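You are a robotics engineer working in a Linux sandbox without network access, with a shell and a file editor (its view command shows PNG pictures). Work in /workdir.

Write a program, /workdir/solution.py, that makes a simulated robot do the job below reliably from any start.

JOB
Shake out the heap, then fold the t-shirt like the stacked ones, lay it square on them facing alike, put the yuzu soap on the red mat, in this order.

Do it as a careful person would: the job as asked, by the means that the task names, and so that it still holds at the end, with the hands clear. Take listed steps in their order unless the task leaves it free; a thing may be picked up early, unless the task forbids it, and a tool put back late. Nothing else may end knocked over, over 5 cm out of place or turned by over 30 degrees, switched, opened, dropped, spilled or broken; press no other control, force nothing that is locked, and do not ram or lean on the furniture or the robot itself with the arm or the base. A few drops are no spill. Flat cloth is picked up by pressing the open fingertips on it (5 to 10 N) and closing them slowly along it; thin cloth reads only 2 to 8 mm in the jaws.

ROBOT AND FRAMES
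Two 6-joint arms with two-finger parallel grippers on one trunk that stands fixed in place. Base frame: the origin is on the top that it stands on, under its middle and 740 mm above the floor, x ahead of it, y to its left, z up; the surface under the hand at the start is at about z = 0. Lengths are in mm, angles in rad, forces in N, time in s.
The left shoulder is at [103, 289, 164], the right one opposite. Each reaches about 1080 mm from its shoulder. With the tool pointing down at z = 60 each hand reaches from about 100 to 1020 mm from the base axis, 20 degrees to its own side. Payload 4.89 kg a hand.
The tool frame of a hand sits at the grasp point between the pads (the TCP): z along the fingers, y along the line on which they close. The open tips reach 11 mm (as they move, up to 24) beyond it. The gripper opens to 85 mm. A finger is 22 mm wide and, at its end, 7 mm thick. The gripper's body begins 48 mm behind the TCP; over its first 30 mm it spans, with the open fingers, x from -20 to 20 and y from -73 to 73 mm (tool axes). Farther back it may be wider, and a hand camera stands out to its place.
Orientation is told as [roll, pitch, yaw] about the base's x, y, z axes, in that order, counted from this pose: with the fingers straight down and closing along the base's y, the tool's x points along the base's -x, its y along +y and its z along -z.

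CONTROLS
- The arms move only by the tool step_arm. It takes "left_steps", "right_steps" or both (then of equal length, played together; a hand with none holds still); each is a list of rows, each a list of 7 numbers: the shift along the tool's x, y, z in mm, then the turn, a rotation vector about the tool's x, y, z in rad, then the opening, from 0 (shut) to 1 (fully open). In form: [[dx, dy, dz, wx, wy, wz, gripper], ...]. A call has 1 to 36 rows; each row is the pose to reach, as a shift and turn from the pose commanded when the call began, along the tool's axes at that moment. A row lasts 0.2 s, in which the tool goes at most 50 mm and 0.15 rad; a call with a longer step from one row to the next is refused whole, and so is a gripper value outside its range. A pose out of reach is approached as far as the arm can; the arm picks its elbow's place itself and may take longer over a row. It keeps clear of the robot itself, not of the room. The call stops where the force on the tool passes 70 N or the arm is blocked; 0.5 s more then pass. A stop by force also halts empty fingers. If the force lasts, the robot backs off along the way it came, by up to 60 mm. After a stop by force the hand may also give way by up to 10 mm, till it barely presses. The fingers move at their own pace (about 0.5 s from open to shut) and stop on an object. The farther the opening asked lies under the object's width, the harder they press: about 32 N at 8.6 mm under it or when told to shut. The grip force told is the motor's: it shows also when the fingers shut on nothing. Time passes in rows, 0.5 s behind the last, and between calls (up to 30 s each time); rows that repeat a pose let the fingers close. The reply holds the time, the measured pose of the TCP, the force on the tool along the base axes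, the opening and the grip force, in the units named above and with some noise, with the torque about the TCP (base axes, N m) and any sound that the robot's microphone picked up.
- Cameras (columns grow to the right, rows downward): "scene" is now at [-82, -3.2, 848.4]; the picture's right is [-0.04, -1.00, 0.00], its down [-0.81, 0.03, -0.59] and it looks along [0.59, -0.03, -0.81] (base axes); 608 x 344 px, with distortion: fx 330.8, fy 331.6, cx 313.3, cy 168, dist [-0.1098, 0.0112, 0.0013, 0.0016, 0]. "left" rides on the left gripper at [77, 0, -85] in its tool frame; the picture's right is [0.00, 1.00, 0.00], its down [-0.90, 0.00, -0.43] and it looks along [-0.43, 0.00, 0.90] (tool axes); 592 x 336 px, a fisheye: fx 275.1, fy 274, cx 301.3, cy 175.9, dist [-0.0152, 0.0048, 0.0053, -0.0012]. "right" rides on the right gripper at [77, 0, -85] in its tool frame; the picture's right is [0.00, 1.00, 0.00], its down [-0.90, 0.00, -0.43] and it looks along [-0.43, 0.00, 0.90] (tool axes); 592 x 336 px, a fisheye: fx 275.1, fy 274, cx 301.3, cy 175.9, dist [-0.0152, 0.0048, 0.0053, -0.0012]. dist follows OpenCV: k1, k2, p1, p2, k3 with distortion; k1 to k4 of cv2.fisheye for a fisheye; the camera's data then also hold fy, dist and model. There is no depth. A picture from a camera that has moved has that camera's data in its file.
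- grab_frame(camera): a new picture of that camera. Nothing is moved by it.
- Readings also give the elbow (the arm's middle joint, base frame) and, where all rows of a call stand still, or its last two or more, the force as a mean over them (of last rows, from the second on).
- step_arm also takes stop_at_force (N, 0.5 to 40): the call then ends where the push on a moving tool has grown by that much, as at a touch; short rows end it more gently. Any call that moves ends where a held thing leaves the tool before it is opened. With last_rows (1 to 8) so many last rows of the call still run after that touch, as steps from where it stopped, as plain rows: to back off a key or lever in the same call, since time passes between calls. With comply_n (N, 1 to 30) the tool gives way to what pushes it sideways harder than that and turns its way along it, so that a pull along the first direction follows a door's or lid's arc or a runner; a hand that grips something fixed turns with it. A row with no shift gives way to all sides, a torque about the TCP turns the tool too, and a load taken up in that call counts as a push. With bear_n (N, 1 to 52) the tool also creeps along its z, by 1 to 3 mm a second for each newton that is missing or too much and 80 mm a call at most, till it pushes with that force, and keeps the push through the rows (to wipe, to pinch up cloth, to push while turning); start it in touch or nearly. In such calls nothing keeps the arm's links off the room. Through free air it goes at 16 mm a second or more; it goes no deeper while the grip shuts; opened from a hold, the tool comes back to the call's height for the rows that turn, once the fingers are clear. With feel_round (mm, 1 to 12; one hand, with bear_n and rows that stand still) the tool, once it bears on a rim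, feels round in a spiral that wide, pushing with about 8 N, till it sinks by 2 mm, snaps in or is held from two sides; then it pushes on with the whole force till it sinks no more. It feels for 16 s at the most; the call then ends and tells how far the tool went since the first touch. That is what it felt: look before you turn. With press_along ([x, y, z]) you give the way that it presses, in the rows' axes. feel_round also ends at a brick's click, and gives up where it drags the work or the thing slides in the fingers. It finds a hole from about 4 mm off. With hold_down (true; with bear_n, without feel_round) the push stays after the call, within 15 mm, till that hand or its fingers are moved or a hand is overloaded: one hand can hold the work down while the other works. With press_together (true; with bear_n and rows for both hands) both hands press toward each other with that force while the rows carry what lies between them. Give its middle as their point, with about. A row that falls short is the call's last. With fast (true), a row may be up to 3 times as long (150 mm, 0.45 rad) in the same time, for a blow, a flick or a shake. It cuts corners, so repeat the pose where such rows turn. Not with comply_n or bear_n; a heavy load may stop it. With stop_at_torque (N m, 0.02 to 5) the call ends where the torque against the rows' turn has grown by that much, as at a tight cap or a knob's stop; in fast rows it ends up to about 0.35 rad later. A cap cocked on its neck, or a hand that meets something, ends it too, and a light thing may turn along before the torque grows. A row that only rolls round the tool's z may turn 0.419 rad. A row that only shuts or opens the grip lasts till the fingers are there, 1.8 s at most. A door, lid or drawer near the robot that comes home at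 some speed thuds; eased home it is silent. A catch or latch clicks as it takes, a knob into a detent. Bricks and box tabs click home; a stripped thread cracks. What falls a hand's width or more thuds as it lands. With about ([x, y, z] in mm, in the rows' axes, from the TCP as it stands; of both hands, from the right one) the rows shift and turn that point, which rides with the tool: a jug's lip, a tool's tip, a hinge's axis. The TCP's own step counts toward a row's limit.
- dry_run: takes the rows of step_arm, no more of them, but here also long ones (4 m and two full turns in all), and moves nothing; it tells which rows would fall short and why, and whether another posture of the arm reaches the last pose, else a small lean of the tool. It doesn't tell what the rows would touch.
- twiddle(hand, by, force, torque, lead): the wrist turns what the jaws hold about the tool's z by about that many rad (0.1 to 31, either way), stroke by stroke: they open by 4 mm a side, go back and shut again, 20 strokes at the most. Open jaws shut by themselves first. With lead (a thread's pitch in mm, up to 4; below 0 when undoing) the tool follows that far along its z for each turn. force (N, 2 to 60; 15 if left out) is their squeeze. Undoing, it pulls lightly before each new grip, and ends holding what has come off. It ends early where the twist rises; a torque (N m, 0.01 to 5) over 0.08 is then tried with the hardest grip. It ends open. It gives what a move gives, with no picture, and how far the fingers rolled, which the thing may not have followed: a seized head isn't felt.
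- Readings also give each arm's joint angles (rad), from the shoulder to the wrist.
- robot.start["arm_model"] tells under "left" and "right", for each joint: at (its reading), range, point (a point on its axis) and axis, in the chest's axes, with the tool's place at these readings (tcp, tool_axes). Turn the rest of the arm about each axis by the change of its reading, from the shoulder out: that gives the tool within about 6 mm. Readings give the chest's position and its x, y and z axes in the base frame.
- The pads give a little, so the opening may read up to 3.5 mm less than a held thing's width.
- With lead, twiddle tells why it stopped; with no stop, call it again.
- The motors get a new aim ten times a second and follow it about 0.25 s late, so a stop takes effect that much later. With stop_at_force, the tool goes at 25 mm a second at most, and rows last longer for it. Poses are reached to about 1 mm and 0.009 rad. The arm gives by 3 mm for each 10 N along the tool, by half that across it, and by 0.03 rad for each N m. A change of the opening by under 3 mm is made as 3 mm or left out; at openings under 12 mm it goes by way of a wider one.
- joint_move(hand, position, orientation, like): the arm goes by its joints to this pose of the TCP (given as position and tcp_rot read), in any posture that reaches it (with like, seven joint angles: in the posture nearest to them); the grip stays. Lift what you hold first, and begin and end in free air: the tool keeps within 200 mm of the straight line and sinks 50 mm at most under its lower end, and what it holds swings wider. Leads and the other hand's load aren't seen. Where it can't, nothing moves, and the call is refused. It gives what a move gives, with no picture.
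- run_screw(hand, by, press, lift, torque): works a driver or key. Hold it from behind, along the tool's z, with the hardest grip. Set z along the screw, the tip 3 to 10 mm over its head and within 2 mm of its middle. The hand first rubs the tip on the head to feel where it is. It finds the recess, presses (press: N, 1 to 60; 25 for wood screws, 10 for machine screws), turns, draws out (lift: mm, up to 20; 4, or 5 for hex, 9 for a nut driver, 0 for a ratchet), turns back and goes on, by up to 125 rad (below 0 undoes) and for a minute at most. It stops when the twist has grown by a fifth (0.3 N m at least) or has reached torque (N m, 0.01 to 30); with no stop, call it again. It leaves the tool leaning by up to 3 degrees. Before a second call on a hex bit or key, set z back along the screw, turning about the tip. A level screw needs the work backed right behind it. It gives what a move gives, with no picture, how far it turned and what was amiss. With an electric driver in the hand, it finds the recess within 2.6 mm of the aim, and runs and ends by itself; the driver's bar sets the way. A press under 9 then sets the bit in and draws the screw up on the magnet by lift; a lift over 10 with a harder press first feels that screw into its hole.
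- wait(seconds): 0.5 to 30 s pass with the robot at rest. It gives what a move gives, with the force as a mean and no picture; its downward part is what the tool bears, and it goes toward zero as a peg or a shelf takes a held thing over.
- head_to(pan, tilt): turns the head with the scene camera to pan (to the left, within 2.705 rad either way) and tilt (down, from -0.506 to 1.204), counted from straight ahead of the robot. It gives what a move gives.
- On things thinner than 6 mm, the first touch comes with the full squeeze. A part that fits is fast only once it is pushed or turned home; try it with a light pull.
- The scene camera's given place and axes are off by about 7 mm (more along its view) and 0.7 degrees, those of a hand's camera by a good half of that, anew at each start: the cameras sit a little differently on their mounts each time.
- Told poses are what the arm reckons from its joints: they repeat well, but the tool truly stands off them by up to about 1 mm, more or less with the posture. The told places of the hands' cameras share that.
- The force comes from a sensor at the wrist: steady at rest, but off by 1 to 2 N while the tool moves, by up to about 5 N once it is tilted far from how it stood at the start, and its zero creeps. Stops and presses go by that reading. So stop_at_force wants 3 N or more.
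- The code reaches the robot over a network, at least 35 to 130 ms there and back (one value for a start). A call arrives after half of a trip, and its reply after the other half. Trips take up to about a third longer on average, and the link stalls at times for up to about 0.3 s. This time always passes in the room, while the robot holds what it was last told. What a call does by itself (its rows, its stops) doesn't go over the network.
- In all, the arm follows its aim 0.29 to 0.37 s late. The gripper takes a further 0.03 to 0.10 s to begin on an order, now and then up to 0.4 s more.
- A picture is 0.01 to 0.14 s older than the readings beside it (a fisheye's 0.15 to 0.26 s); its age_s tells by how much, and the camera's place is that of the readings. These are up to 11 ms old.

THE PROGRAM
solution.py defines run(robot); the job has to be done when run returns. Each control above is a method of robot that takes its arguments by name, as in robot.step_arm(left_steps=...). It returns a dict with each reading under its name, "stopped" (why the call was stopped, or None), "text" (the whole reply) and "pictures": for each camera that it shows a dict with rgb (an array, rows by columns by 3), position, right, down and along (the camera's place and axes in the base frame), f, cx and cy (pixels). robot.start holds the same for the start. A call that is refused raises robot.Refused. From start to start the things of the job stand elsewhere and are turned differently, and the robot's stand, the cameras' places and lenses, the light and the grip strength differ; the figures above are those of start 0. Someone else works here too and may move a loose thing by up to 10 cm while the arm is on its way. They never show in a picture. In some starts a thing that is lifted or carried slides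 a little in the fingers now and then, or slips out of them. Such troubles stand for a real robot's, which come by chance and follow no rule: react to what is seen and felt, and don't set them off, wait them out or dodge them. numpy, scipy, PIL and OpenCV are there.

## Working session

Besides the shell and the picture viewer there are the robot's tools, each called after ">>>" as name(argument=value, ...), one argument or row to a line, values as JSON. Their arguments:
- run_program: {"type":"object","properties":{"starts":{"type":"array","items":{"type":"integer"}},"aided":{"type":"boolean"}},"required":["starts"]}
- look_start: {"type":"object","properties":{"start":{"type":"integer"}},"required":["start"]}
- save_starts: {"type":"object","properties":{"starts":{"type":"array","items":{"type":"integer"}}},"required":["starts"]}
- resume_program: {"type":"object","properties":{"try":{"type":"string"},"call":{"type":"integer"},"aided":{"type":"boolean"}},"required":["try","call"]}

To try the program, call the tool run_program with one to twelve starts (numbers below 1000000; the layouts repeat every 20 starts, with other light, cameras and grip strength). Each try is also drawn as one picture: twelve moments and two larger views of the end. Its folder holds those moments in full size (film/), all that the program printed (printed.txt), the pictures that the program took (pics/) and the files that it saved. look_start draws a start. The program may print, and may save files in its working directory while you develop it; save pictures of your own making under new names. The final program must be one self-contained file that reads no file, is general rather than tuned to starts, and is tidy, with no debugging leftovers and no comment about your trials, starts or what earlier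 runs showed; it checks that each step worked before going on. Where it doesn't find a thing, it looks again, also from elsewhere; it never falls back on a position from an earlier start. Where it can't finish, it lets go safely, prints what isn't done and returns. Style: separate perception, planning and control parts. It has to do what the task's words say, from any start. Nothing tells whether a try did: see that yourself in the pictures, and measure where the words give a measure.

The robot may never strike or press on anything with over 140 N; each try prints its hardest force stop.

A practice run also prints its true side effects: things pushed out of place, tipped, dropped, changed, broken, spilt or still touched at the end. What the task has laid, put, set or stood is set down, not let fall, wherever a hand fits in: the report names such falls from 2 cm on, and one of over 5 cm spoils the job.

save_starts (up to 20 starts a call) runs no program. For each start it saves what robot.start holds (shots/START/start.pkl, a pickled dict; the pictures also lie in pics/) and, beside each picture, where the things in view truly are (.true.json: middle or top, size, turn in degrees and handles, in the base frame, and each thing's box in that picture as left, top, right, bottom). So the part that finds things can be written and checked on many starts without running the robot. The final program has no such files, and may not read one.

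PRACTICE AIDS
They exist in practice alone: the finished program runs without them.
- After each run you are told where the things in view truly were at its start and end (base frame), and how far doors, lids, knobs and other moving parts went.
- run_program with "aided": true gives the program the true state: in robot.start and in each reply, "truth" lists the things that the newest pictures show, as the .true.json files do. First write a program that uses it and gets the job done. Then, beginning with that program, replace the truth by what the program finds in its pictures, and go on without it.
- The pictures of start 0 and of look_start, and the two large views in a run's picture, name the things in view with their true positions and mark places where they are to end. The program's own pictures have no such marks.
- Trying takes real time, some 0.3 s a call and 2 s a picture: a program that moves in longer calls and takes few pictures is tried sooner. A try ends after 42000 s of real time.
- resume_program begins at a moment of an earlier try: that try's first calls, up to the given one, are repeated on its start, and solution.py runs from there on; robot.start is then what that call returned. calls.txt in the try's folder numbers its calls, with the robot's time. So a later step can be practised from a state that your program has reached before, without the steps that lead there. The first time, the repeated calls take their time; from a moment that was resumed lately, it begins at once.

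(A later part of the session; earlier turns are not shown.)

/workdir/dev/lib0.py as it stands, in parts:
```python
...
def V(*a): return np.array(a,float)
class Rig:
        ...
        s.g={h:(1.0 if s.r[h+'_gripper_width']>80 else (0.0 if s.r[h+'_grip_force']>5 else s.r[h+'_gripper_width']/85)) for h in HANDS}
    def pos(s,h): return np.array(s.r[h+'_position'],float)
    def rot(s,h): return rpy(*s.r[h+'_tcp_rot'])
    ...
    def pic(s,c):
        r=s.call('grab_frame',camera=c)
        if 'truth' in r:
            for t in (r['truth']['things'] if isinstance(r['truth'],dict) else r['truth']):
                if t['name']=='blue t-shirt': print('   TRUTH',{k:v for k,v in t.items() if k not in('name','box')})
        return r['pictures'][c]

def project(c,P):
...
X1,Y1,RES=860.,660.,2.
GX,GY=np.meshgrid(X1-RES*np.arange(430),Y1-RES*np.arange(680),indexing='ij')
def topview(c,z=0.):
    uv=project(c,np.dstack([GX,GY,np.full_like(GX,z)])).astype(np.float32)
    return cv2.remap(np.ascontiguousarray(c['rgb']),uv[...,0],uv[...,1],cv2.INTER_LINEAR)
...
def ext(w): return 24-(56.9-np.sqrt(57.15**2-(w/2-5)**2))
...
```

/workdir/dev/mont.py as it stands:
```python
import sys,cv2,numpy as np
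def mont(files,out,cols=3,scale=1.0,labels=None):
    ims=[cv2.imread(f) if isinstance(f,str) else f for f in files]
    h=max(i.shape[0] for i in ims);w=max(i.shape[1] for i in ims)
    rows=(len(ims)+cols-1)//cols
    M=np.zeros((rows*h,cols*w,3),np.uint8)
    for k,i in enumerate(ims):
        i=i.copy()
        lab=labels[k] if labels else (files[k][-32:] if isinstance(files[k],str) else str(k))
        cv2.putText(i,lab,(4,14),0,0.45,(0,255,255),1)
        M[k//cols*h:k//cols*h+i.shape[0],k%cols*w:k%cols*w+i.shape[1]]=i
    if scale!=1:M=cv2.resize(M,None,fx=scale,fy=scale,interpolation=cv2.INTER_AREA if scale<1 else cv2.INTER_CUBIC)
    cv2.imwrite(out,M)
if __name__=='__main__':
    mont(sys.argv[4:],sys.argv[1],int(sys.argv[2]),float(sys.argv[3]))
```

>>> run_program(
  starts=[0,1,8],
  aided=true,
)

```text
start 0: the program ran to its end; ended at 88 s after 44 calls; force stops 0; side effects: none; picture: runs/004_start0/film.png
truly, at the start (base frame, mm): blue t-shirt middle [463.0, 106.0, 37.0], its own corners (two of the hem, then the upper outer ends) [[469.0, 179.0, 3.0], [484.0, 94.0, 20.0], [361.0, 94.0, 1.0], [541.0, 158.0, 1.0]], the middle of its top edge [412.0, 15.0, 3.0], 16% lying open; yuzu soap middle [684.0, 380.0, 12.0], turned -116.0 degrees; red mat top [531.0, -524.0, 6.0], turned -71.0 degrees
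truly, at the end (base frame, mm): blue t-shirt middle [650.0, 258.0, 15.0], its own corners (two of the hem, then the upper outer ends) [[486.0, 292.0, 2.0], [709.0, 412.0, 8.0], [512.0, 370.0, 4.0], [744.0, 29.0, 9.0]], the middle of its top edge [610.0, 144.0, 5.0], 38% lying open; red mat top [531.0, -524.0, 6.0], turned -71.0 degrees
grab_frame t=None real=1.6 stop=None l:[422.9, 282.7, 515.1] F[0.4, -11.2, -0.6] w6.8 r:[419.3, -188.6, 519.7] F[0.6, 11.2, -0.4] w6.8
   TRUTH {'centre': [413.0, 55.0, 448.0], 'corners': [[392.0, 303.0, 511.0], [374.0, -199.0, 467.0], [445.0, -192.0, 502.0], [467.0, 277.0, 480.0]], 'top_z': 529.0, 'own_corners': [[429.0, 96.0, 272.0], [435.0, 291.0, 487.0], [391.0, 181.0, 330.0], [408.0, -193.0, 476.0]], 'lies_open': 0.22, 'neck': [365.0, -73.0, 418.0]}
#39 step_arm t=82.6 real=85.3 stop=None l:[680.9, 416.9, 55.4] F[-1.9, -13.8, 6.1] w7.2 r:[680.6, -61.6, 49.9] F[0.0, 14.1, 0.4] w6.8
#40 grab_frame t=None real=2.1 stop=None l:[680.9, 416.9, 55.4] F[-1.9, -13.8, 6.1] w7.2 r:[680.6, -61.6, 49.9] F[0.0, 14.1, 0.4] w6.8
   TRUTH {'centre': [642.0, 188.0, 19.0], 'corners': [[714.0, 421.0, 47.0], [521.0, 332.0, 7.0], [636.0, -69.0, 2.0], [707.0, -66.0, 33.0]], 'top_z': 60.0, 'own_corners': [[490.0, 248.0, 2.0], [693.0, 426.0, 27.0], [522.0, 323.0, 9.0], [669.0, -66.0, 7.0]], 'lies_open': 0.39, 'neck': [587.0, 67.0, 2.0]}
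#41 step_arm t=88.1 real=58.9 stop=None l:[328.6, 296.0, 472.7] F[0.7, 0.2, 0.0] w50.8 r:[329.1, -97.6, 477.7] F[0.0, -0.1, 0.0] w51.6
#42 grab_frame t=None real=1.3 stop=None l:[328.6, 296.0, 472.7] F[0.7, 0.2, 0.0] w50.8 r:[329.1, -97.6, 477.7] F[0.0, -0.1, 0.0] w51.6
   TRUTH {'centre': [650.0, 258.0, 15.0], 'corners': [[719.0, 428.0, 5.0], [511.0, 379.0, 3.0], [625.0, 95.0, 9.0], [770.0, 54.0, 8.0]], 'top_z': 55.0, 'own_corners': [[486.0, 292.0, 2.0], [709.0, 412.0, 8.0], [512.0, 370.0, 4.0], [744.0, 29.0, 9.0]], 'lies_open': 0.38, 'neck': [610.0, 144.0, 5.0]}
#43 grab_frame t=None real=0.9 stop=None l:[328.6, 296.0, 472.7] F[0.7, 0.2, 0.0] w50.8 r:[329.1, -97.6, 477.7] F[0.0, -0.1, 0.0] w51.6
   TRUTH {'centre': [650.0, 258.0, 15.0], 'corners': [[719.0, 428.0, 5.0], [511.0, 379.0, 3.0], [625.0, 95.0, 9.0], [770.0, 54.0, 8.0]], 'top_z': 55.0, 'own_corners': [[486.0, 292.0, 2.0], [709.0, 412.0, 8.0], [512.0, 370.0, 4.0], [744.0, 29.0, 9.0]], 'lies_open': 0.38, 'neck': [610.0, 144.0, 5.0]}
#44 grab_frame t=None real=0.6 stop=None l:[328.6, 296.0, 472.7] F[0.7, 0.2, 0.0] w50.8 r:[329.1, -97.6, 477.7] F[0.0, -0.1, 0.0] w51.6
   TRUTH {'centre': [650.0, 258.0, 15.0], 'corners': [[719.0, 428.0, 5.0], [511.0, 379.0, 3.0], [625.0, 95.0, 9.0], [770.0, 54.0, 8.0]], 'top_z': 55.0, 'own_corners': [[486.0, 292.0, 2.0], [709.0, 412.0, 8.0], [512.0, 370.0, 4.0], [744.0, 29.0, 9.0]], 'lies_open': 0.38, 'neck': [610.0, 144.0, 5.0]}
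wall 1798979072.8380253

start 1: the program crashed; ended at 20 s after 10 calls; force stops 0; side effects: nightwear tee is still touched; picture: runs/004_start1/film.png
truly, at the start (base frame, mm): blue t-shirt middle [423.0, 113.0, 35.0], its own corners (two of the hem, then the upper outer ends) [[361.0, 92.0, 1.0], [415.0, 136.0, 1.0], [527.0, 96.0, 2.0], [444.0, 73.0, 1.0]], the middle of its top edge [437.0, 91.0, 77.0], 17% lying open; yuzu soap middle [659.0, 415.0, 12.0], turned -69.0 degrees; red mat top [458.0, -517.0, 6.0], turned -85.0 degrees; folded blue t-shirt middle [434.0, -338.0, 36.0], turned -83.0 degrees; folded blue t-shirt middle [448.0, -338.0, 15.0], turned -86.0 degrees; black guest tray middle [446.0, -394.0, 10.0], turned -85.0 degrees
truly, at the end (base frame, mm): blue t-shirt middle [370.0, 397.0, 73.0], its own corners (two of the hem, then the upper outer ends) [[306.0, 261.0, 10.0], [355.0, 380.0, 23.0], [439.0, 400.0, 5.0], [399.0, 382.0, 21.0]], the middle of its top edge [400.0, 394.0, 115.0], 11% lying open; yuzu soap middle [659.0, 415.0, 12.0], turned -69.0 degrees; red mat top [458.0, -517.0, 6.0], turned -85.0 degrees
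4.0, 555.0], [470.0, -101.0, 624.0], [454.0, -101.0, 608.0]], 'lies_open': 0.1, 'neck': [409.0, -41.0, 688.0]}
#6 step_arm t=16.8 real=112.7 stop=None l:[379.9, 399.4, 129.8] F[-0.4, 0.3, -0.1] w12.5 r:[369.7, -119.7, 329.9] F[0.2, -0.6, 0.1] w51.2
#7 grab_frame t=None real=2.5 stop=None l:[379.9, 399.4, 129.8] F[-0.4, 0.3, -0.1] w12.5 r:[369.7, -119.7, 329.9] F[0.2, -0.6, 0.1] w51.2
   TRUTH {'centre': [370.0, 397.0, 73.0], 'corners': [[442.0, 460.0, 36.0], [305.0, 432.0, 57.0], [306.0, 261.0, 10.0], [452.0, 375.0, 52.0]], 'top_z': 162.0, 'own_corners': [[306.0, 261.0, 10.0], [355.0, 380.0, 23.0], [439.0, 400.0, 5.0], [399.0, 382.0, 21.0]], 'lies_open': 0.11, 'neck': [400.0, 394.0, 115.0]}
#8 grab_frame t=None real=3.0 stop=None l:[379.9, 399.4, 129.8] F[-0.4, 0.3, -0.1] w12.5 r:[369.7, -119.7, 329.9] F[0.2, -0.6, 0.1] w51.2
   TRUTH {'centre': [370.0, 397.0, 73.0], 'corners': [[442.0, 460.0, 36.0], [305.0, 432.0, 57.0], [306.0, 261.0, 10.0], [452.0, 375.0, 52.0]], 'top_z': 162.0, 'own_corners': [[306.0, 261.0, 10.0], [355.0, 380.0, 23.0], [439.0, 400.0, 5.0], [399.0, 382.0, 21.0]], 'lies_open': 0.11, 'neck': [400.0, 394.0, 115.0]}
tip [309.9707959  301.17857037] [0.04412709 0.99902593]
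#9 step_arm t=20.1 real=80.4 stop=None l:[379.8, 399.6, 129.5] F[-0.3, 0.2, -0.1] w12.5 r:[311.8, 292.4, 80.2] F[0.4, 0.3, 0.0] w51.2
Traceback (most recent call last):
  File "solution.py", line 126, in run
    pinch(g,{'right':(p,np.clip(a,-1,1))})
    ~~~~~^^^^^^^^^^^^^^^^^^^^^^^^^^^^^^^^^
  File "solution.py", line 97, in pinch
    g.play({h:[(V(p[0]+0.3*(i%2),p[1],ext(x)-press),rpy(0,0,a),x/85) for i,x in enumerate(list(ws)+[0])] for h,(p,a) in spots.items()})
    ~~~~~~^^^^^^^^^^^^^^^^^^^^^^^^^^^^^^^^^^^^^^^^^^^^^^^^^^^^^^^^^^^^^^^^^^^^^^^^^^^^^^^^^^^^^^^^^^^^^^^^^^^^^^^^^^^^^^^^^^^^^^^^^^^^^
  File "solution.py", line 33, in play
    r=s.call('step_arm',**args,**k)
  File "solution.py", line 20, in call
    t=time.time(); r=getattr(s.robot,name)(**k); s.n+=1
                     ~~~~~~~~~~~~~~~~~~~~~^^^^^
Refused: row 1 steps farther than a row can; nothing moved

start 8: the program ran to its end; ended at 70 s after 31 calls; force stops 0; side effects: none; picture: runs/004_start8/film.png
truly, at the start (base frame, mm): blue t-shirt middle [399.0, 155.0, 37.0], its own corners (two of the hem, then the upper outer ends) [[397.0, 82.0, 3.0], [377.0, 166.0, 20.0], [499.0, 174.0, 1.0], [324.0, 98.0, 1.0]], the middle of its top edge [444.0, 249.0, 3.0], 17% lying open; yuzu soap middle [619.0, 490.0, 12.0], turned -106.0 degrees; red mat top [544.0, -523.0, 6.0], turned -65.0 degrees; folded blue t-shirt middle [460.0, -364.0, 36.0], turned -63.0 degrees; folded blue t-shirt middle [473.0, -365.0, 15.0], turned -66.0 degrees
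truly, at the end (base frame, mm): blue t-shirt middle [598.0, 155.0, 6.0], its own corners (two of the hem, then the upper outer ends) [[567.0, 207.0, 2.0], [740.0, 420.0, -2.0], [378.0, 295.0, 6.0], [677.0, -94.0, 1.0]], the middle of its top edge [460.0, 26.0, 2.0], 68% lying open; yuzu soap middle [619.0, 490.0, 12.0], turned -106.0 degrees; red mat top [544.0, -523.0, 6.0], turned -65.0 degrees
 stop=None l:[418.8, 303.8, 514.9] F[-0.6, -3.7, -0.4] w4.1 r:[419.7, -205.5, 520.7] F[-0.3, 3.6, -0.9] w6.1
   TRUTH {'centre': [409.0, 41.0, 404.0], 'corners': [[374.0, 305.0, 495.0], [393.0, -212.0, 495.0], [431.0, -211.0, 483.0], [454.0, 305.0, 506.0]], 'top_z': 519.0, 'own_corners': [[467.0, 83.0, 334.0], [422.0, 309.0, 486.0], [387.0, 168.0, 196.0], [410.0, -206.0, 493.0]], 'lies_open': 0.24, 'neck': [402.0, -93.0, 271.0]}
#26 step_arm t=65.3 real=77.1 stop=None l:[680.2, 436.7, 50.3] F[-1.1, -4.3, -0.2] w4.1 r:[680.5, -75.0, 51.0] F[-0.4, 4.2, 0.2] w6.5
#27 grab_frame t=None real=1.7 stop=None l:[680.2, 436.7, 50.3] F[-1.1, -4.3, -0.2] w4.1 r:[680.5, -75.0, 51.0] F[-0.4, 4.2, 0.2] w6.5
   TRUTH {'centre': [597.0, 172.0, 11.0], 'corners': [[371.0, 302.0, 5.0], [491.0, -19.0, 3.0], [694.0, -78.0, 29.0], [715.0, 437.0, 41.0]], 'top_z': 50.0, 'own_corners': [[570.0, 219.0, 2.0], [683.0, 442.0, 21.0], [372.0, 292.0, 7.0], [671.0, -76.0, 23.0]], 'lies_open': 0.67, 'neck': [463.0, 32.0, 2.0]}
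#28 step_arm t=70.3 real=35.9 stop=None l:[329.6, 297.6, 478.5] F[-0.6, -0.2, -0.5] w50.7 r:[328.1, -102.5, 477.8] F[0.3, 0.2, -0.6] w51.3
#29 grab_frame t=None real=1.0 stop=None l:[329.6, 297.6, 478.5] F[-0.6, -0.2, -0.5] w50.7 r:[328.1, -102.5, 477.8] F[0.3, 0.2, -0.6] w51.3
   TRUTH {'centre': [598.0, 155.0, 6.0], 'corners': [[739.0, 425.0, 7.0], [378.0, 305.0, 5.0], [488.0, -25.0, 2.0], [687.0, -103.0, 2.0]], 'top_z': 34.0, 'own_corners': [[567.0, 207.0, 2.0], [740.0, 420.0, -2.0], [378.0, 295.0, 6.0], [677.0, -94.0, 1.0]], 'lies_open': 0.68, 'neck': [460.0, 26.0, 2.0]}
#30 grab_frame t=None real=1.0 stop=None l:[329.6, 297.6, 478.5] F[-0.6, -0.2, -0.5] w50.7 r:[328.1, -102.5, 477.8] F[0.3, 0.2, -0.6] w51.3
   TRUTH {'centre': [598.0, 155.0, 6.0], 'corners': [[739.0, 425.0, 7.0], [378.0, 305.0, 5.0], [488.0, -25.0, 2.0], [687.0, -103.0, 2.0]], 'top_z': 34.0, 'own_corners': [[567.0, 207.0, 2.0], [740.0, 420.0, -2.0], [378.0, 295.0, 6.0], [677.0, -94.0, 1.0]], 'lies_open': 0.68, 'neck': [460.0, 26.0, 2.0]}
#31 grab_frame t=None real=0.6 stop=None l:[329.6, 297.6, 478.5] F[-0.6, -0.2, -0.5] w50.7 r:[328.1, -102.5, 477.8] F[0.3, 0.2, -0.6] w51.3
   TRUTH {'centre': [598.0, 155.0, 6.0], 'corners': [[739.0, 425.0, 7.0], [378.0, 305.0, 5.0], [488.0, -25.0, 2.0], [687.0, -103.0, 2.0]], 'top_z': 34.0, 'own_corners': [[567.0, 207.0, 2.0], [740.0, 420.0, -2.0], [378.0, 295.0, 6.0], [677.0, -94.0, 1.0]], 'lies_open': 0.68, 'neck': [460.0, 26.0, 2.0]}
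wall 1798979013.9901686
```

```bash
cd /workdir; grep wall runs/*/printed.txt
```

```text
runs/004_start0/printed.txt:wall 1798977800.8648272
runs/004_start0/printed.txt:wall 1798979072.8380253
runs/004_start1/printed.txt:wall 1798977800.695966
runs/004_start8/printed.txt:wall 1798977800.719813
runs/004_start8/printed.txt:wall 1798979013.9901686
```

```bash
cd /workdir; ls runs/004_start0/pics/*.png runs/004_start8/pics/*.png | tr '\n' ' '; grep '^#' runs/004_start0/printed.txt | cut -c1-170 | grep -v grab; python3 dev/mont.py dev/a.png 3 1 $(ls runs/004_start8/pics/*.png | grep -v 000_);  python3 dev/mont.py dev/b.png 3 1 $(ls runs/004_start0/pics/*.png | grep -v 000_)
```

```text
runs/004_start0/pics/000_left.png runs/004_start0/pics/000_right.png runs/004_start0/pics/000_scene.png runs/004_start0/pics/023_scene.png runs/004_start0/pics/026_scene.png runs/004_start0/pics/027_right.png runs/004_start0/pics/031_right.png runs/004_start0/pics/035_scene.png runs/004_start0/pics/038_scene.png runs/004_start0/pics/039_left.png runs/004_start0/pics/043_left.png runs/004_start0/pics/049_scene.png runs/004_start0/pics/051_scene.png runs/004_start0/pics/054_left.png runs/004_start0/pics/055_right.png runs/004_start0/pics/056_scene.png runs/004_start8/pics/000_left.png runs/004_start8/pics/000_right.png runs/004_start8/pics/000_scene.png runs/004_start8/pics/007_scene.png runs/004_start8/pics/010_scene.png runs/004_start8/pics/011_right.png runs/004_start8/pics/015_right.png runs/004_start8/pics/019_scene.png runs/004_start8/pics/022_scene.png runs/004_start8/pics/023_left.png runs/004_start8/pics/027_left.png runs/004_start8/pics/033_scene.png runs/004_start8/pics/035_scene.png runs/004_start8/pics/037_left.png runs/004_start8/pics/039_right.png runs/004_start8/pics/040_scene.png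 #1 step_arm t=2.5 real=2.5 stop=None l:[462.3, 105.8, 220.2] F[0.3, -0.1, 0.0] w85.2 r:[330.1, -249.6, 60.2] F[0.2, 0.1, 0.4] w85.2
#2 step_arm t=4.1 real=1.6 stop=None l:[462.4, 106.1, 220.2] F[0.1, 0.1, -0.1] w85.2 r:[230.3, -151.0, 59.4] F[0.4, -0.1, 0.4] w85.2
#3 step_arm t=5.6 real=1.8 stop=None l:[462.5, 106.2, 220.3] F[0.4, 0.1, -0.2] w85.2 r:[229.7, -149.9, 31.9] F[0.2, 0.0, 0.4] w85.2
#4 step_arm t=7.5 real=2.4 stop=stopped in row 1 (right hand): the force on the tool changed by as much as was asked; the commanded pose now lies on the row's line, as fa
#5 step_arm t=9.1 real=2.2 stop=None l:[462.5, 106.2, 220.3] F[0.3, 0.3, -0.1] w85.2 r:[229.7, -149.6, 31.5] F[-0.1, 0.0, -0.6] w68.0
#6 step_arm t=10.7 real=1.8 stop=stopped in row 1 (right hand): the force on the tool changed by as much as was asked; the commanded pose now lies on the row's line, as f
#7 step_arm t=12.2 real=2.4 stop=None l:[462.4, 106.2, 220.3] F[0.2, 0.1, 0.0] w85.2 r:[230.4, -149.6, 31.8] F[-0.2, -0.2, -0.1] w50.8
#8 step_arm t=13.7 real=1.9 stop=stopped in row 1 (right hand): the force on the tool changed by as much as was asked; the commanded pose now lies on the row's line, as f
#9 step_arm t=15.3 real=2.6 stop=None l:[462.5, 106.2, 220.2] F[0.2, 0.0, 0.0] w85.2 r:[229.7, -149.9, 31.1] F[0.2, -0.3, -0.7] w34.0
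#10 step_arm t=16.6 real=2.1 stop=stopped in row 1 (right hand): the force on the tool changed by as much as was asked; the commanded pose now lies on the row's line, as 
#11 step_arm t=18.2 real=2.5 stop=None l:[462.5, 106.2, 220.2] F[0.1, 0.3, 0.2] w85.2 r:[229.6, -150.9, 31.3] F[-0.1, 0.2, -0.2] w16.8
#12 step_arm t=19.5 real=1.8 stop=stopped in row 1 (right hand): the force on the tool changed by as much as was asked; the commanded pose now lies on the row's line, as 
#13 step_arm t=21.1 real=1.8 stop=None l:[462.5, 106.2, 220.2] F[0.5, 0.2, -0.1] w85.2 r:[229.8, -150.2, 32.2] F[0.1, -0.1, -0.2] w0.0
#14 step_arm t=22.4 real=1.8 stop=stopped in row 1 (right hand): the force on the tool changed by as much as was asked; the commanded pose now lies on the row's line, as 
#15 step_arm t=26.9 real=47.2 stop=None l:[463.5, 106.3, 50.5] F[0.4, 0.2, 3.6] w11.6 r:[328.4, -349.8, 380.5] F[-0.1, 0.4, -0.2] w51.2
#16 step_arm t=31.1 real=87.2 stop=None l:[397.8, -19.6, 679.7] F[0.2, -0.6, -2.1] w10.4 r:[328.4, -349.8, 380.5] F[-0.1, 0.4, -0.2] w51.2
#17 step_arm t=32.8 real=41.5 stop=None l:[400.4, -20.1, 679.7] F[0.5, -1.3, -1.4] w10.4 r:[328.4, -349.8, 380.5] F[0.0, 0.4, -0.5] w51.2
#19 step_arm t=38.1 real=110.1 stop=None l:[378.5, 399.9, 130.5] F[0.7, -0.1, -0.6] w10.0 r:[371.0, -119.7, 329.8] F[0.1, -0.5, 0.3] w51.2
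#22 step_arm t=43.0 real=93.5 stop=None l:[378.5, 399.8, 130.5] F[1.0, 0.2, -0.5] w10.0 r:[457.8, 277.1, 25.5] F[-0.8, 1.7, 7.4] w41.6
#23 step_arm t=50.6 real=147.9 stop=None l:[378.5, 399.8, 130.6] F[0.8, -0.3, -0.6] w10.0 r:[457.5, 276.4, 27.5] F[-0.2, 2.9, 16.1] w8.4
#25 step_arm t=56.2 real=97.8 stop=None l:[370.8, 479.7, 379.8] F[0.7, -0.3, -0.2] w50.8 r:[403.2, 206.7, 772.3] F[0.9, 0.3, -1.1] w7.6
#26 step_arm t=57.8 real=29.8 stop=None l:[370.8, 479.4, 379.8] F[0.8, 0.4, -0.3] w50.8 r:[400.2, 200.2, 779.3] F[1.1, 0.2, -0.6] w7.6
#28 step_arm t=63.2 real=88.7 stop=None l:[370.2, 250.6, 329.7] F[0.6, -0.3, -0.3] w50.8 r:[401.9, -247.7, 258.6] F[-0.3, 0.1, 0.2] w7.6
#31 step_arm t=67.3 real=63.9 stop=None l:[437.9, 44.3, 24.4] F[-2.6, -2.5, 13.9] w51.2 r:[401.9, -247.7, 258.7] F[-0.2, 0.3, 0.3] w7.6
#32 step_arm t=69.9 real=58.3 stop=None l:[439.3, 45.1, 28.3] F[1.2, -4.7, 24.8] w6.8 r:[401.9, -247.7, 258.8] F[-0.4, 0.4, 0.2] w7.6
#34 step_arm t=74.2 real=110.3 stop=None l:[423.2, 288.3, 516.0] F[0.5, -16.4, -0.5] w7.2 r:[420.0, -194.9, 519.8] F[0.6, 15.8, -0.3] w7.2
#35 step_arm t=75.5 real=31.8 stop=stopped in row 1 (right hand): the force on the tool changed by as much as was asked; the commanded pose now lies on the row's line, as
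#36 step_arm t=77.0 real=40.5 stop=None l:[422.9, 282.6, 514.6] F[0.4, -11.1, -0.6] w6.8 r:[419.3, -188.6, 519.3] F[0.6, 11.3, -0.5] w6.8
#37 head_to t=78.2 real=28.9 stop=None l:[422.9, 282.7, 515.1] F[0.4, -11.2, -0.6] w6.8 r:[419.3, -188.6, 519.7] F[0.6, 11.2, -0.4] w6.8
#39 step_arm t=82.6 real=85.3 stop=None l:[680.9, 416.9, 55.4] F[-1.9, -13.8, 6.1] w7.2 r:[680.6, -61.6, 49.9] F[0.0, 14.1, 0.4] w6.8
#41 step_arm t=88.1 real=58.9 stop=None l:[328.6, 296.0, 472.7] F[0.7, 0.2, 0.0] w50.8 r:[329.1, -97.6, 477.7] F[0.0, -0.1, 0.0] w51.6
```

View /workdir/dev/a.png

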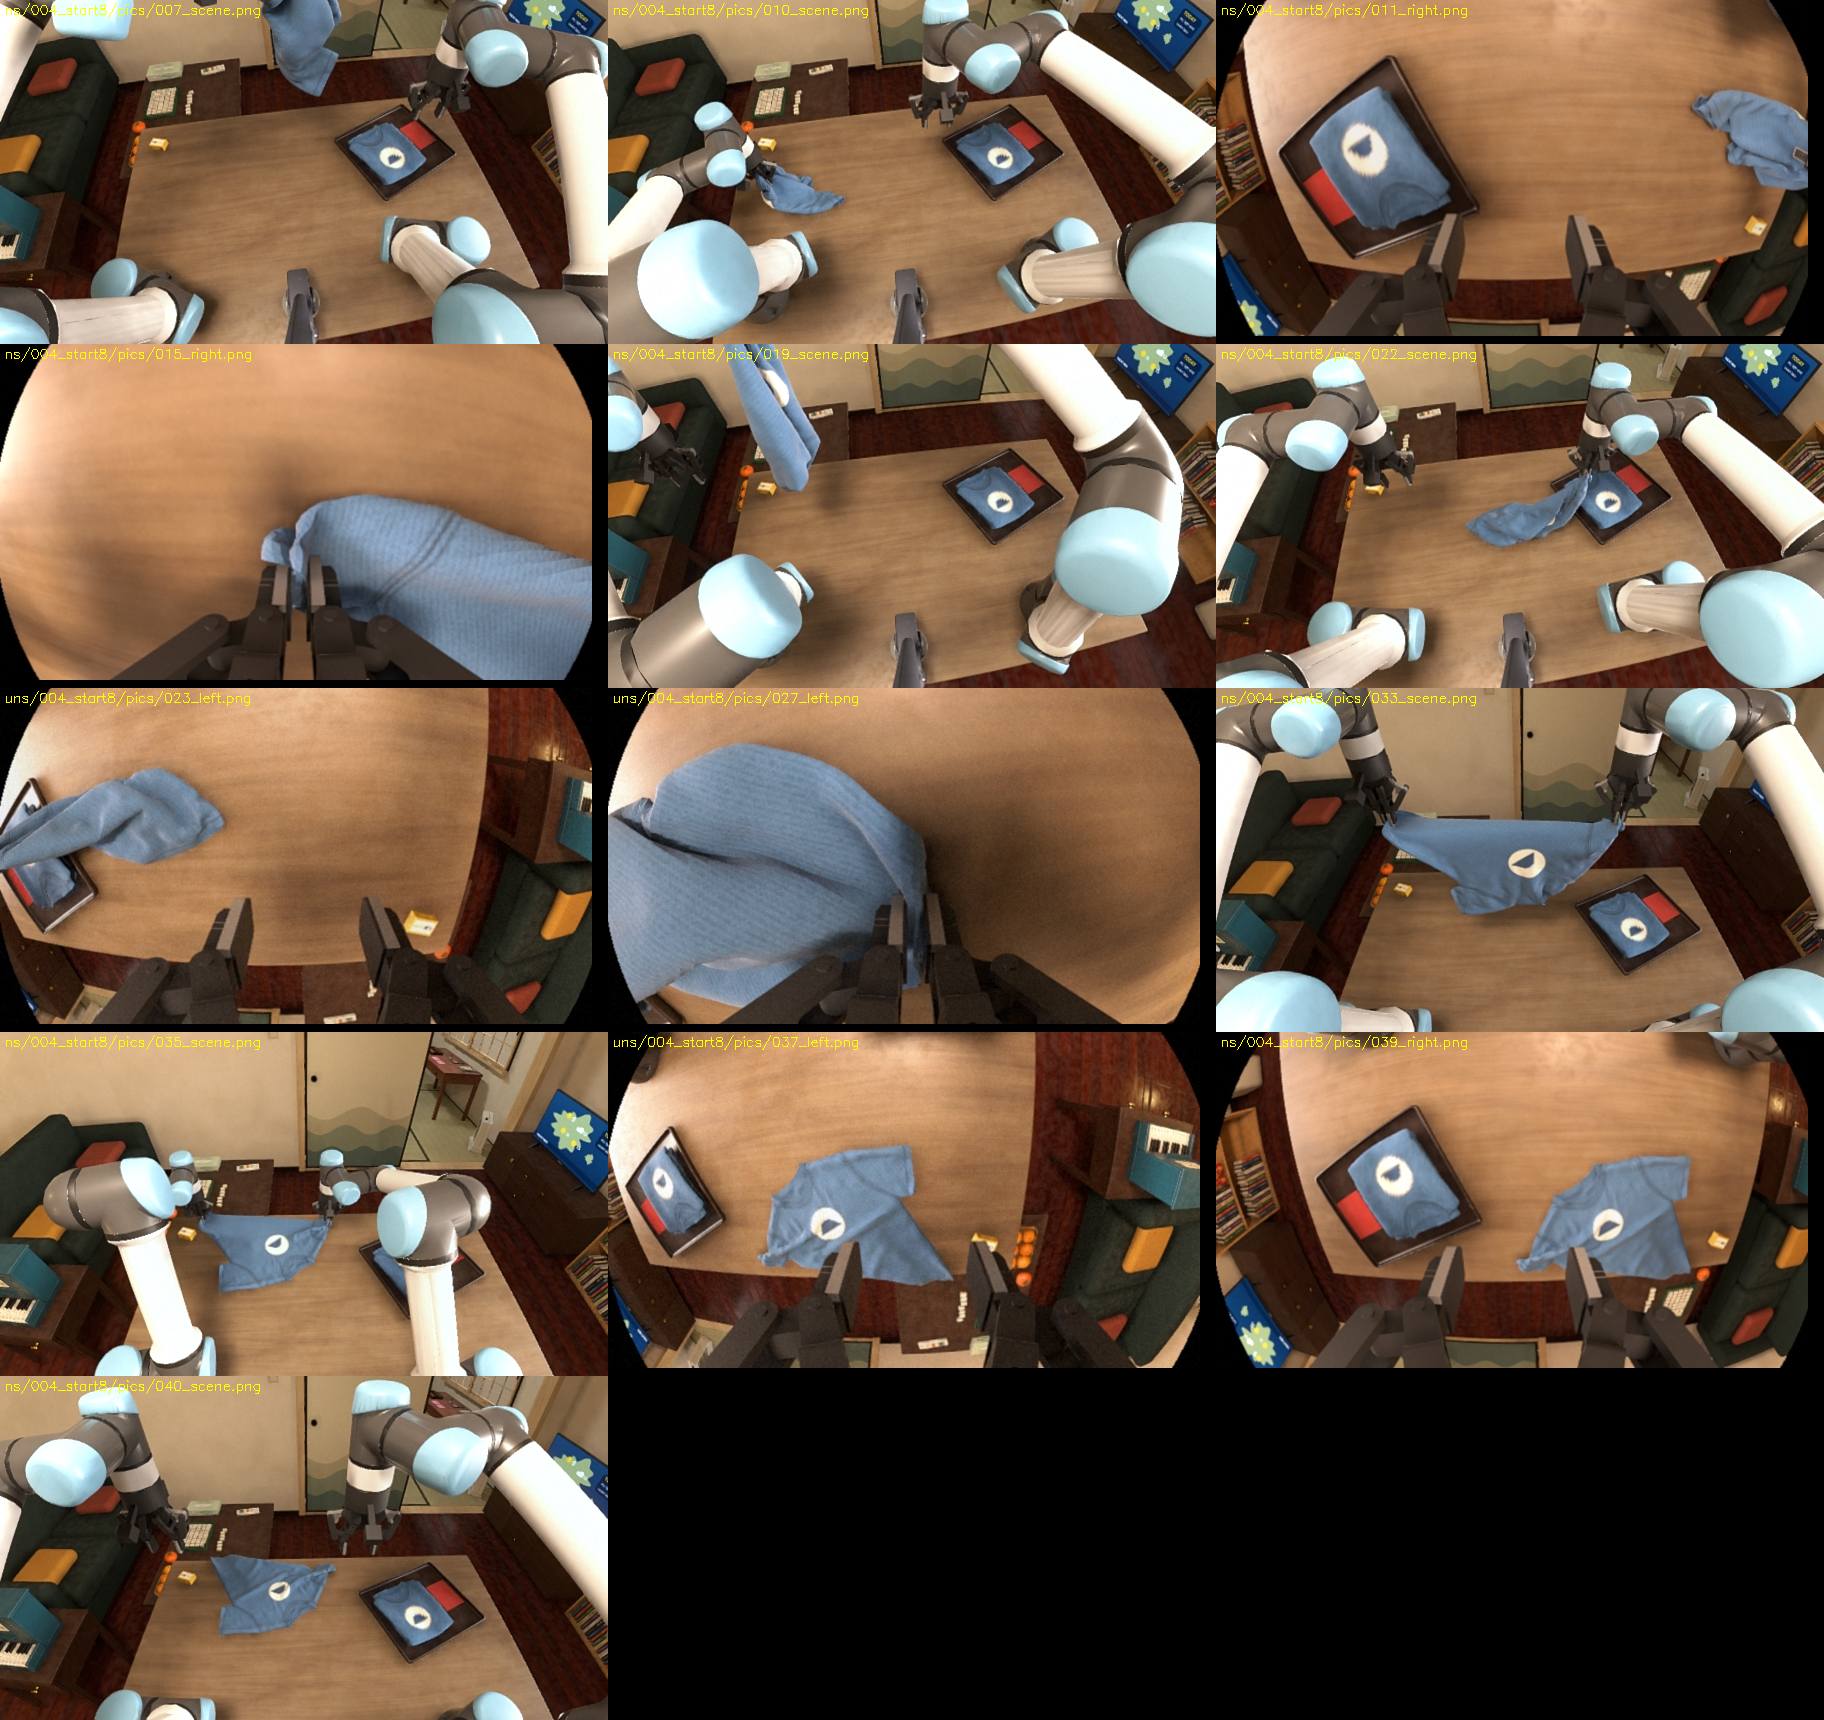

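View /workdir/dev/b.png

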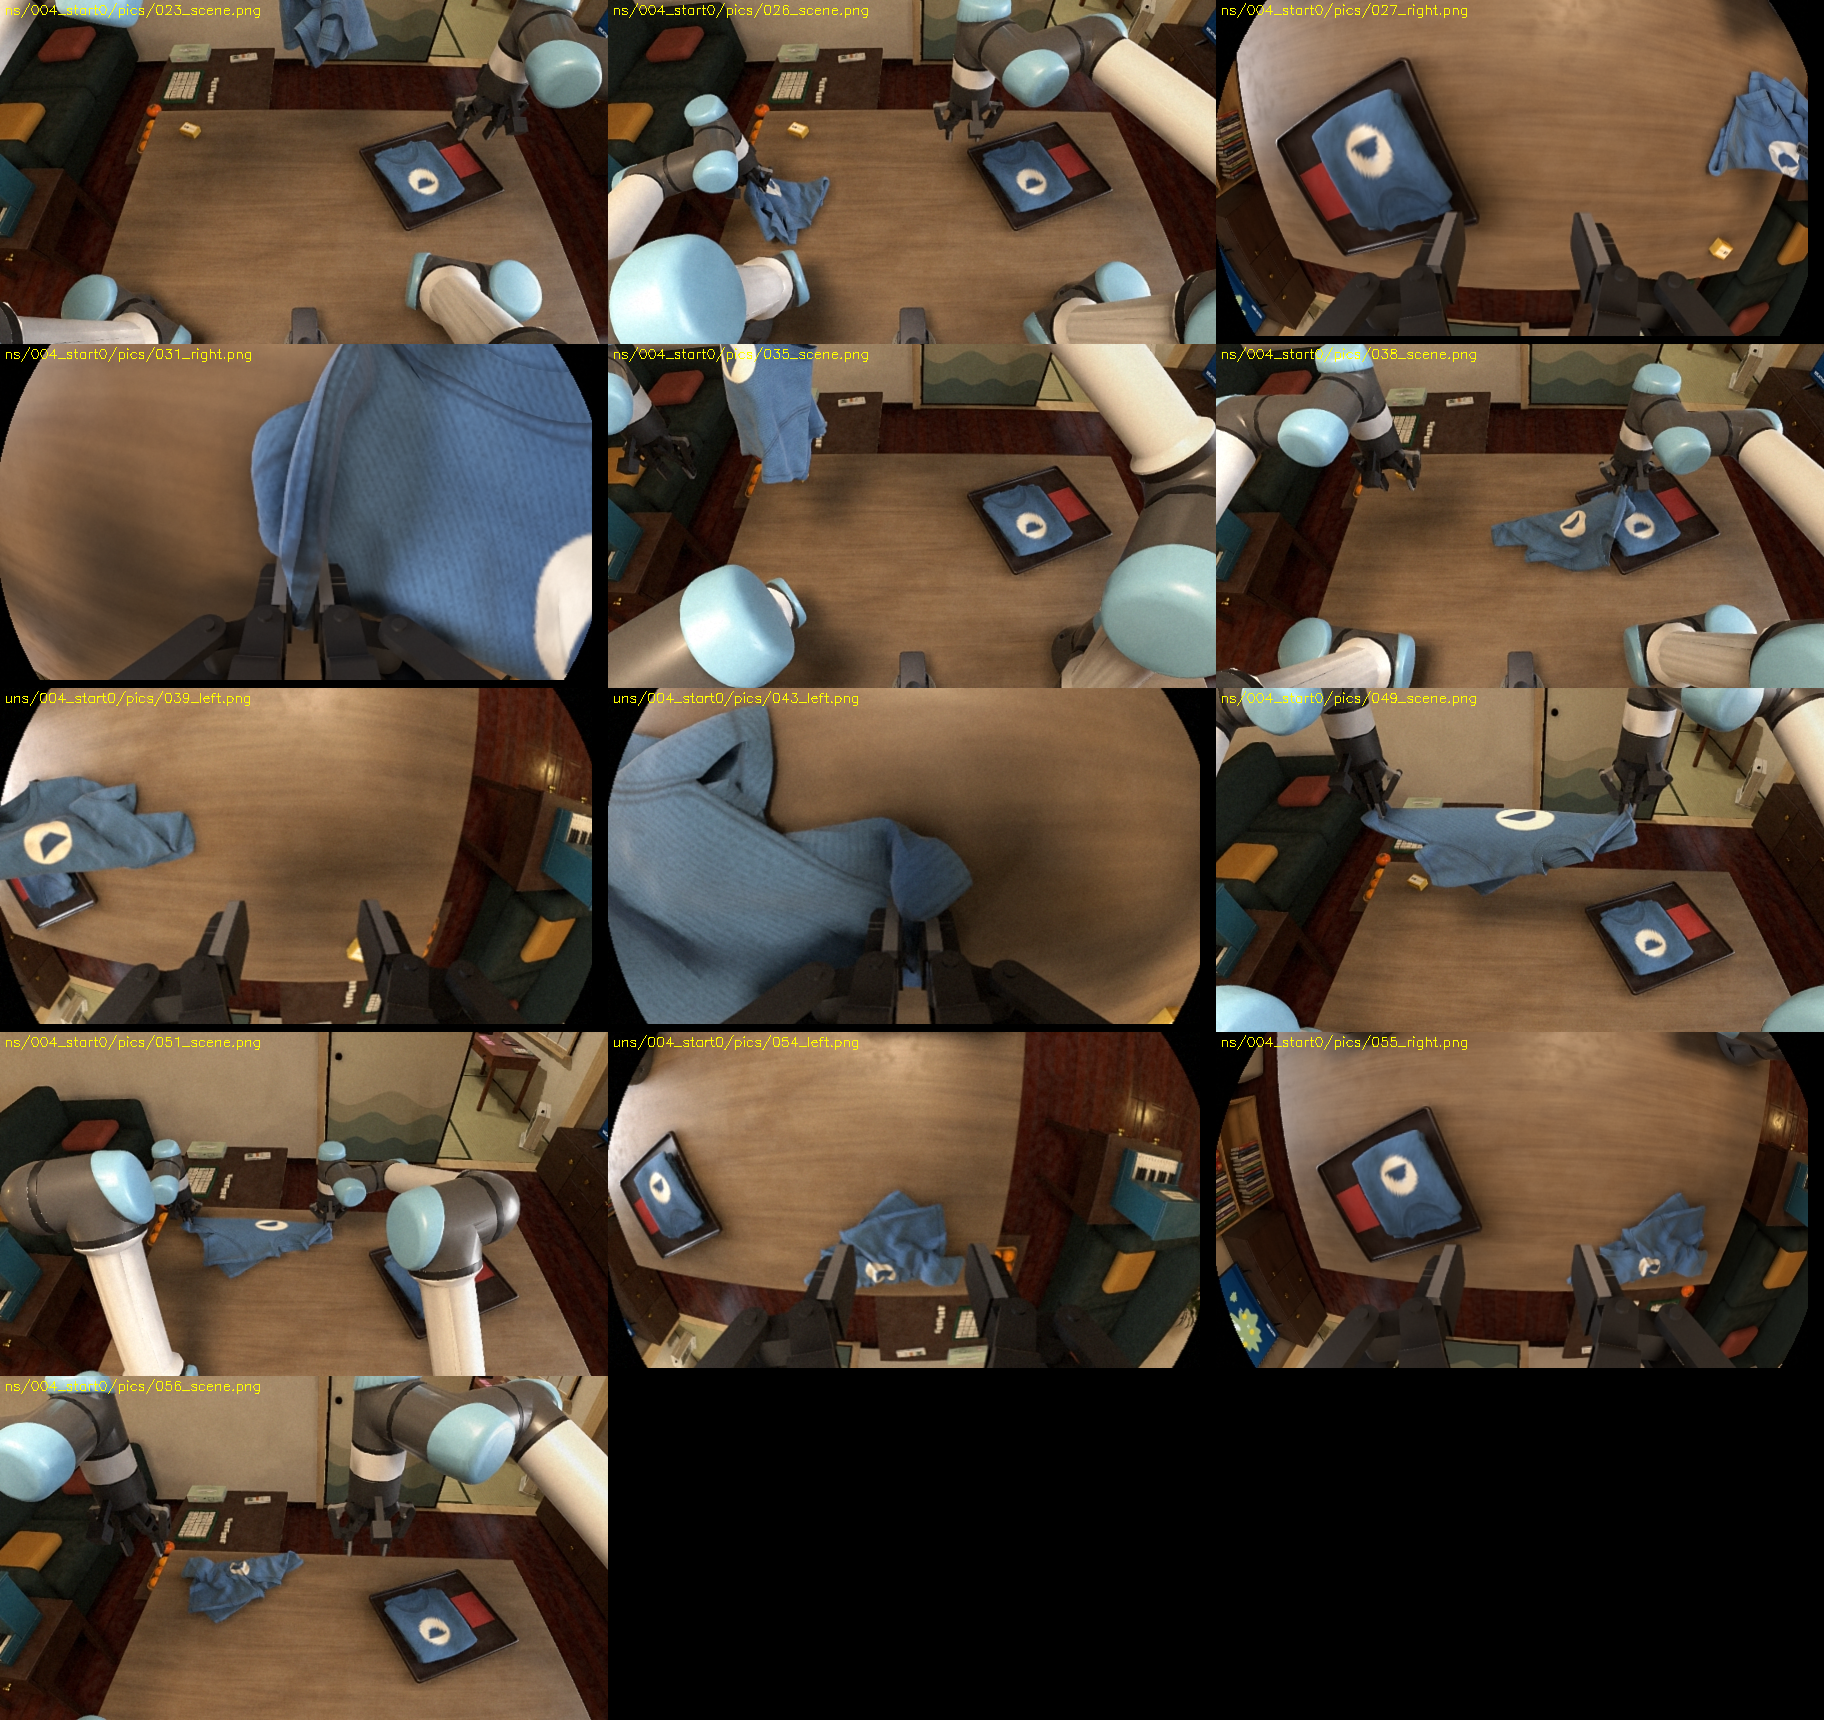

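```bash
cd /workdir; grep '^#' runs/004_start0/printed.txt | grep 'stop=stopped' | sed 's/.*stop=//' | cut -c1-420 | sed -n '1p'; grep '^#' runs/004_start0/printed.txt | grep 'stop=stopped' | sed 's/.* r:/r:/'; cat >> dev/lib0.py <<'E'
E
cat > dev/ld.py <<'E'
import json,cv2,numpy as np
def ld(f):
    c=json.load(open(f.replace('.png','.json')));c['rgb']=cv2.imread(f)[...,::-1].copy()
    for k in('position','right','down','along'):c[k]=np.array(c[k])
    return c
E
cat > dev/t.py <<'E'
from lib0 import *
from ld import ld
c=ld('/workdir/runs/004_start8/pics/037_left.png')
gx,gy=np.meshgrid(800-np.arange(500.),500-np.arange(700.),indexing='ij')
uv=project(c,np.dstack([gx,gy,np.full_like(gx,3)])).astype(np.float32)
t=cv2.remap(c['rgb'],uv[...,0],uv[...,1],cv2.INTER_CUBIC)[...,::-1]
t=cv2.resize(t,None,fx=2,fy=2,interpolation=cv2.INTER_CUBIC)
for p in [[567.0, 207.0, 2.0], [740.0, 420.0, -2.0], [378.0, 295.0, 6.0], [677.0, -94.0, 1.0],[460,26]]: cv2.circle(t,(int(2*(500-p[1])),int(2*(800-p[0]))),4,(0,0,255),-1)
cv2.imwrite('a.png',t)
E
cd dev; python3 t.py
```

```text
stopped in row 1 (right hand): the force on the tool changed by as much as was asked; the commanded pose now lies on the row's line, as far along as the tool got l:[462.5, 106.2, 220.3] F[0.4, 0.4, -0.3] w85.2 r:[229.8, -149.6, 10.7] F[0.0, -0.7, 2.7] w85.2
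r:[229.8, -149.6, 10.7] F[0.0, -0.7, 2.7] w85.2
r:[229.8, -150.4, 16.8] F[0.3, 0.3, 1.5] w68.0
r:[230.6, -149.5, 20.9] F[0.4, -0.7, 2.0] w50.8
r:[230.0, -149.8, 23.2] F[0.0, -0.1, 1.2] w33.6
r:[230.1, -150.6, 23.9] F[0.4, -0.2, 0.7] w16.8
r:[230.1, -149.7, 23.9] F[0.0, 0.1, 1.2] w0.0
r:[419.4, -195.7, 520.9] F[0.4, 15.0, -0.4] w7.2
```

View /workdir/dev/a.png

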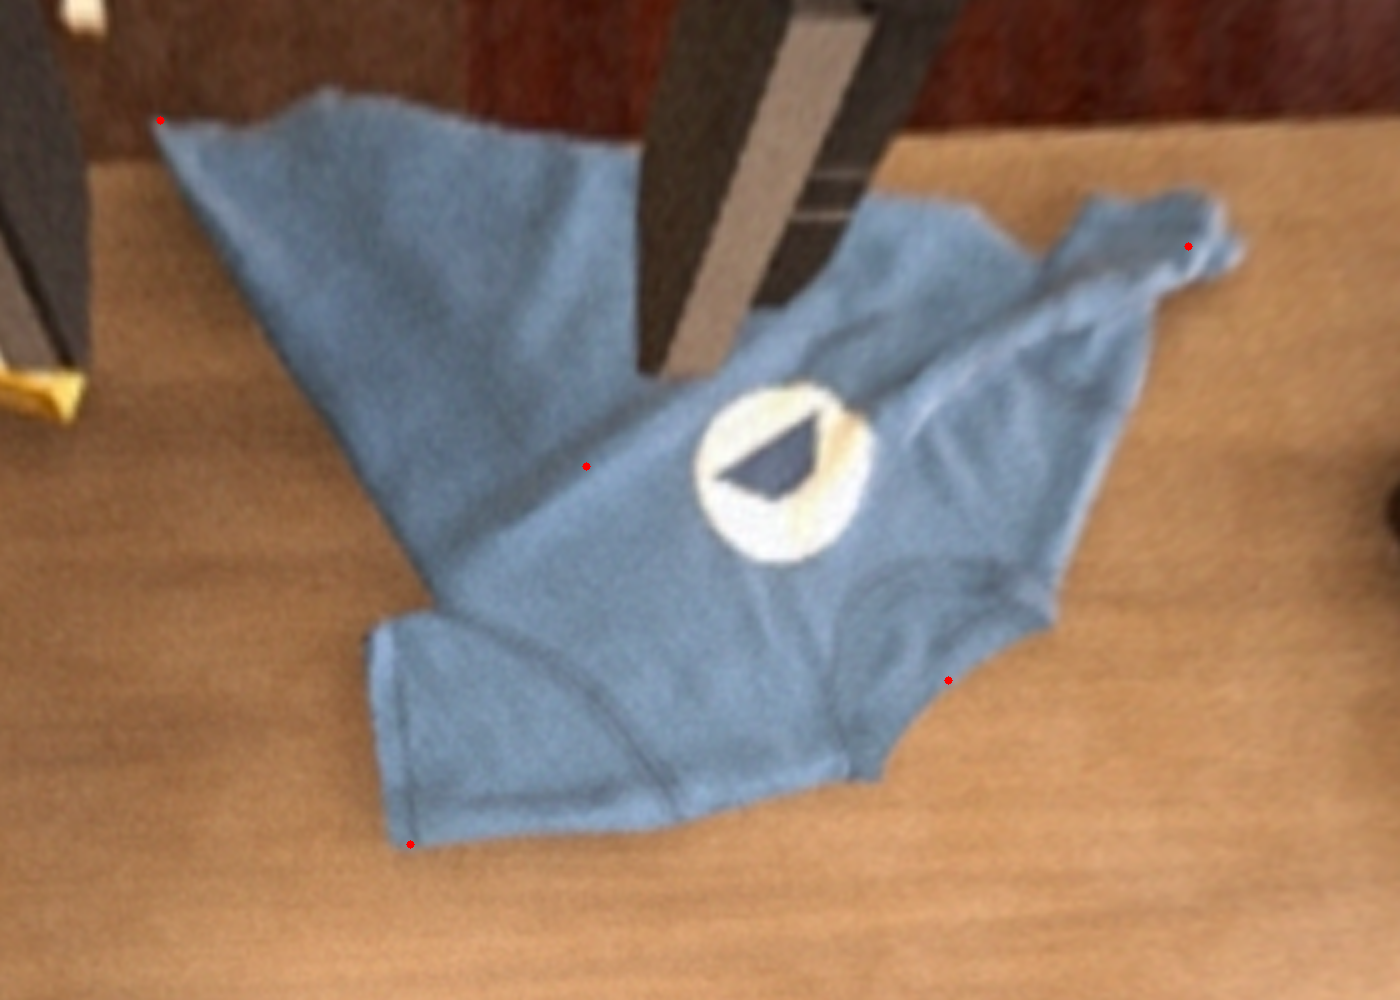

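```bash
cd /workdir
cat > dev/t.py <<'E'
from lib0 import *
import pickle,json
M=np.zeros(GX.shape+(3,),float);N=np.zeros(GX.shape)
out=np.full(GX.shape+(3,),255,np.uint8)
def px(p): return (int((Y1-p[1])/RES),int((X1-p[0])/RES))
for i in range(20):
    s=pickle.load(open(f'/workdir/shots/{i}/start.pkl','rb'))
    t=topview(s['pictures']['scene']).astype(float)
    g=cv2.GaussianBlur(t,(0,0),1.5);q=np.log((g[...,2]+6)/(g[...,0]+6));r=np.log((g[...,1]+6)/(g[...,0]+6))
    box=(GX>150)&(GX<300)&(abs(GY)<150)
    m=(abs(r-np.median(r[box]))<.13)&(g[...,1]>.55*np.median(g[box][:,1]))&(q<-.2)
    N+=m
    T={}
    for c in ['scene','left','right']:
        for t in json.load(open(f'/workdir/shots/{i}/pics/000_{c}.true.json'))['things']: T[t['name']]=t
    a=np.radians(T['red mat']['yaw']);u=V(np.cos(a),np.sin(a));v=V(-u[1],u[0]);c=V(*T['red mat']['top'][:2])-123*u
    cv2.polylines(out,[np.array([px(c+u*180*k+v*155*l) for k,l in[(1,1),(1,-1),(-1,-1),(-1,1)]])],True,(0,0,255))
    cv2.circle(out,px(T['yuzu soap']['centre']),10,(0,200,200))
im=(out*(0.3+0.7*N/20)[...,None]).astype(np.uint8)
for x in range(0,900,100):cv2.line(im,px((x,660)),px((x,-700)),(90,90,90));cv2.putText(im,str(x),px((x,660)),0,.4,(255,255,0))
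for y in range(-600,700,100):cv2.line(im,px((0,y)),px((860,y)),(90,90,90));cv2.putText(im,str(y),px((10,y)),0,.4,(255,255,0))
for b in(420,-420):
    cv2.circle(im,px((60,b)),int(290/RES),(255,0,0));cv2.circle(im,px((60,b)),int(910/RES),(255,0,0))
cv2.imwrite('a.png',cv2.resize(im,None,fx=1.6,fy=1.6))
E
cd dev; python3 t.py; grep '^#9' ../runs/004_start1/printed.txt | cut -c1-400;  grep '^#22' ../runs/004_start0/printed.txt; cat ../runs/004_start1/calls.txt | tail -3
```

```text
#9 step_arm t=20.1 real=80.4 stop=None l:[379.8, 399.6, 129.5] F[-0.3, 0.2, -0.1] w12.5 r:[311.8, 292.4, 80.2] F[0.4, 0.3, 0.0] w51.2
#22 step_arm t=43.0 real=93.5 stop=None l:[378.5, 399.8, 130.5] F[1.0, 0.2, -0.5] w10.0 r:[457.8, 277.1, 25.5] F[-0.8, 1.7, 7.4] w41.6
7 16.9 s grab_frame
8 17.0 s grab_frame
9 20.1 s step_arm
```

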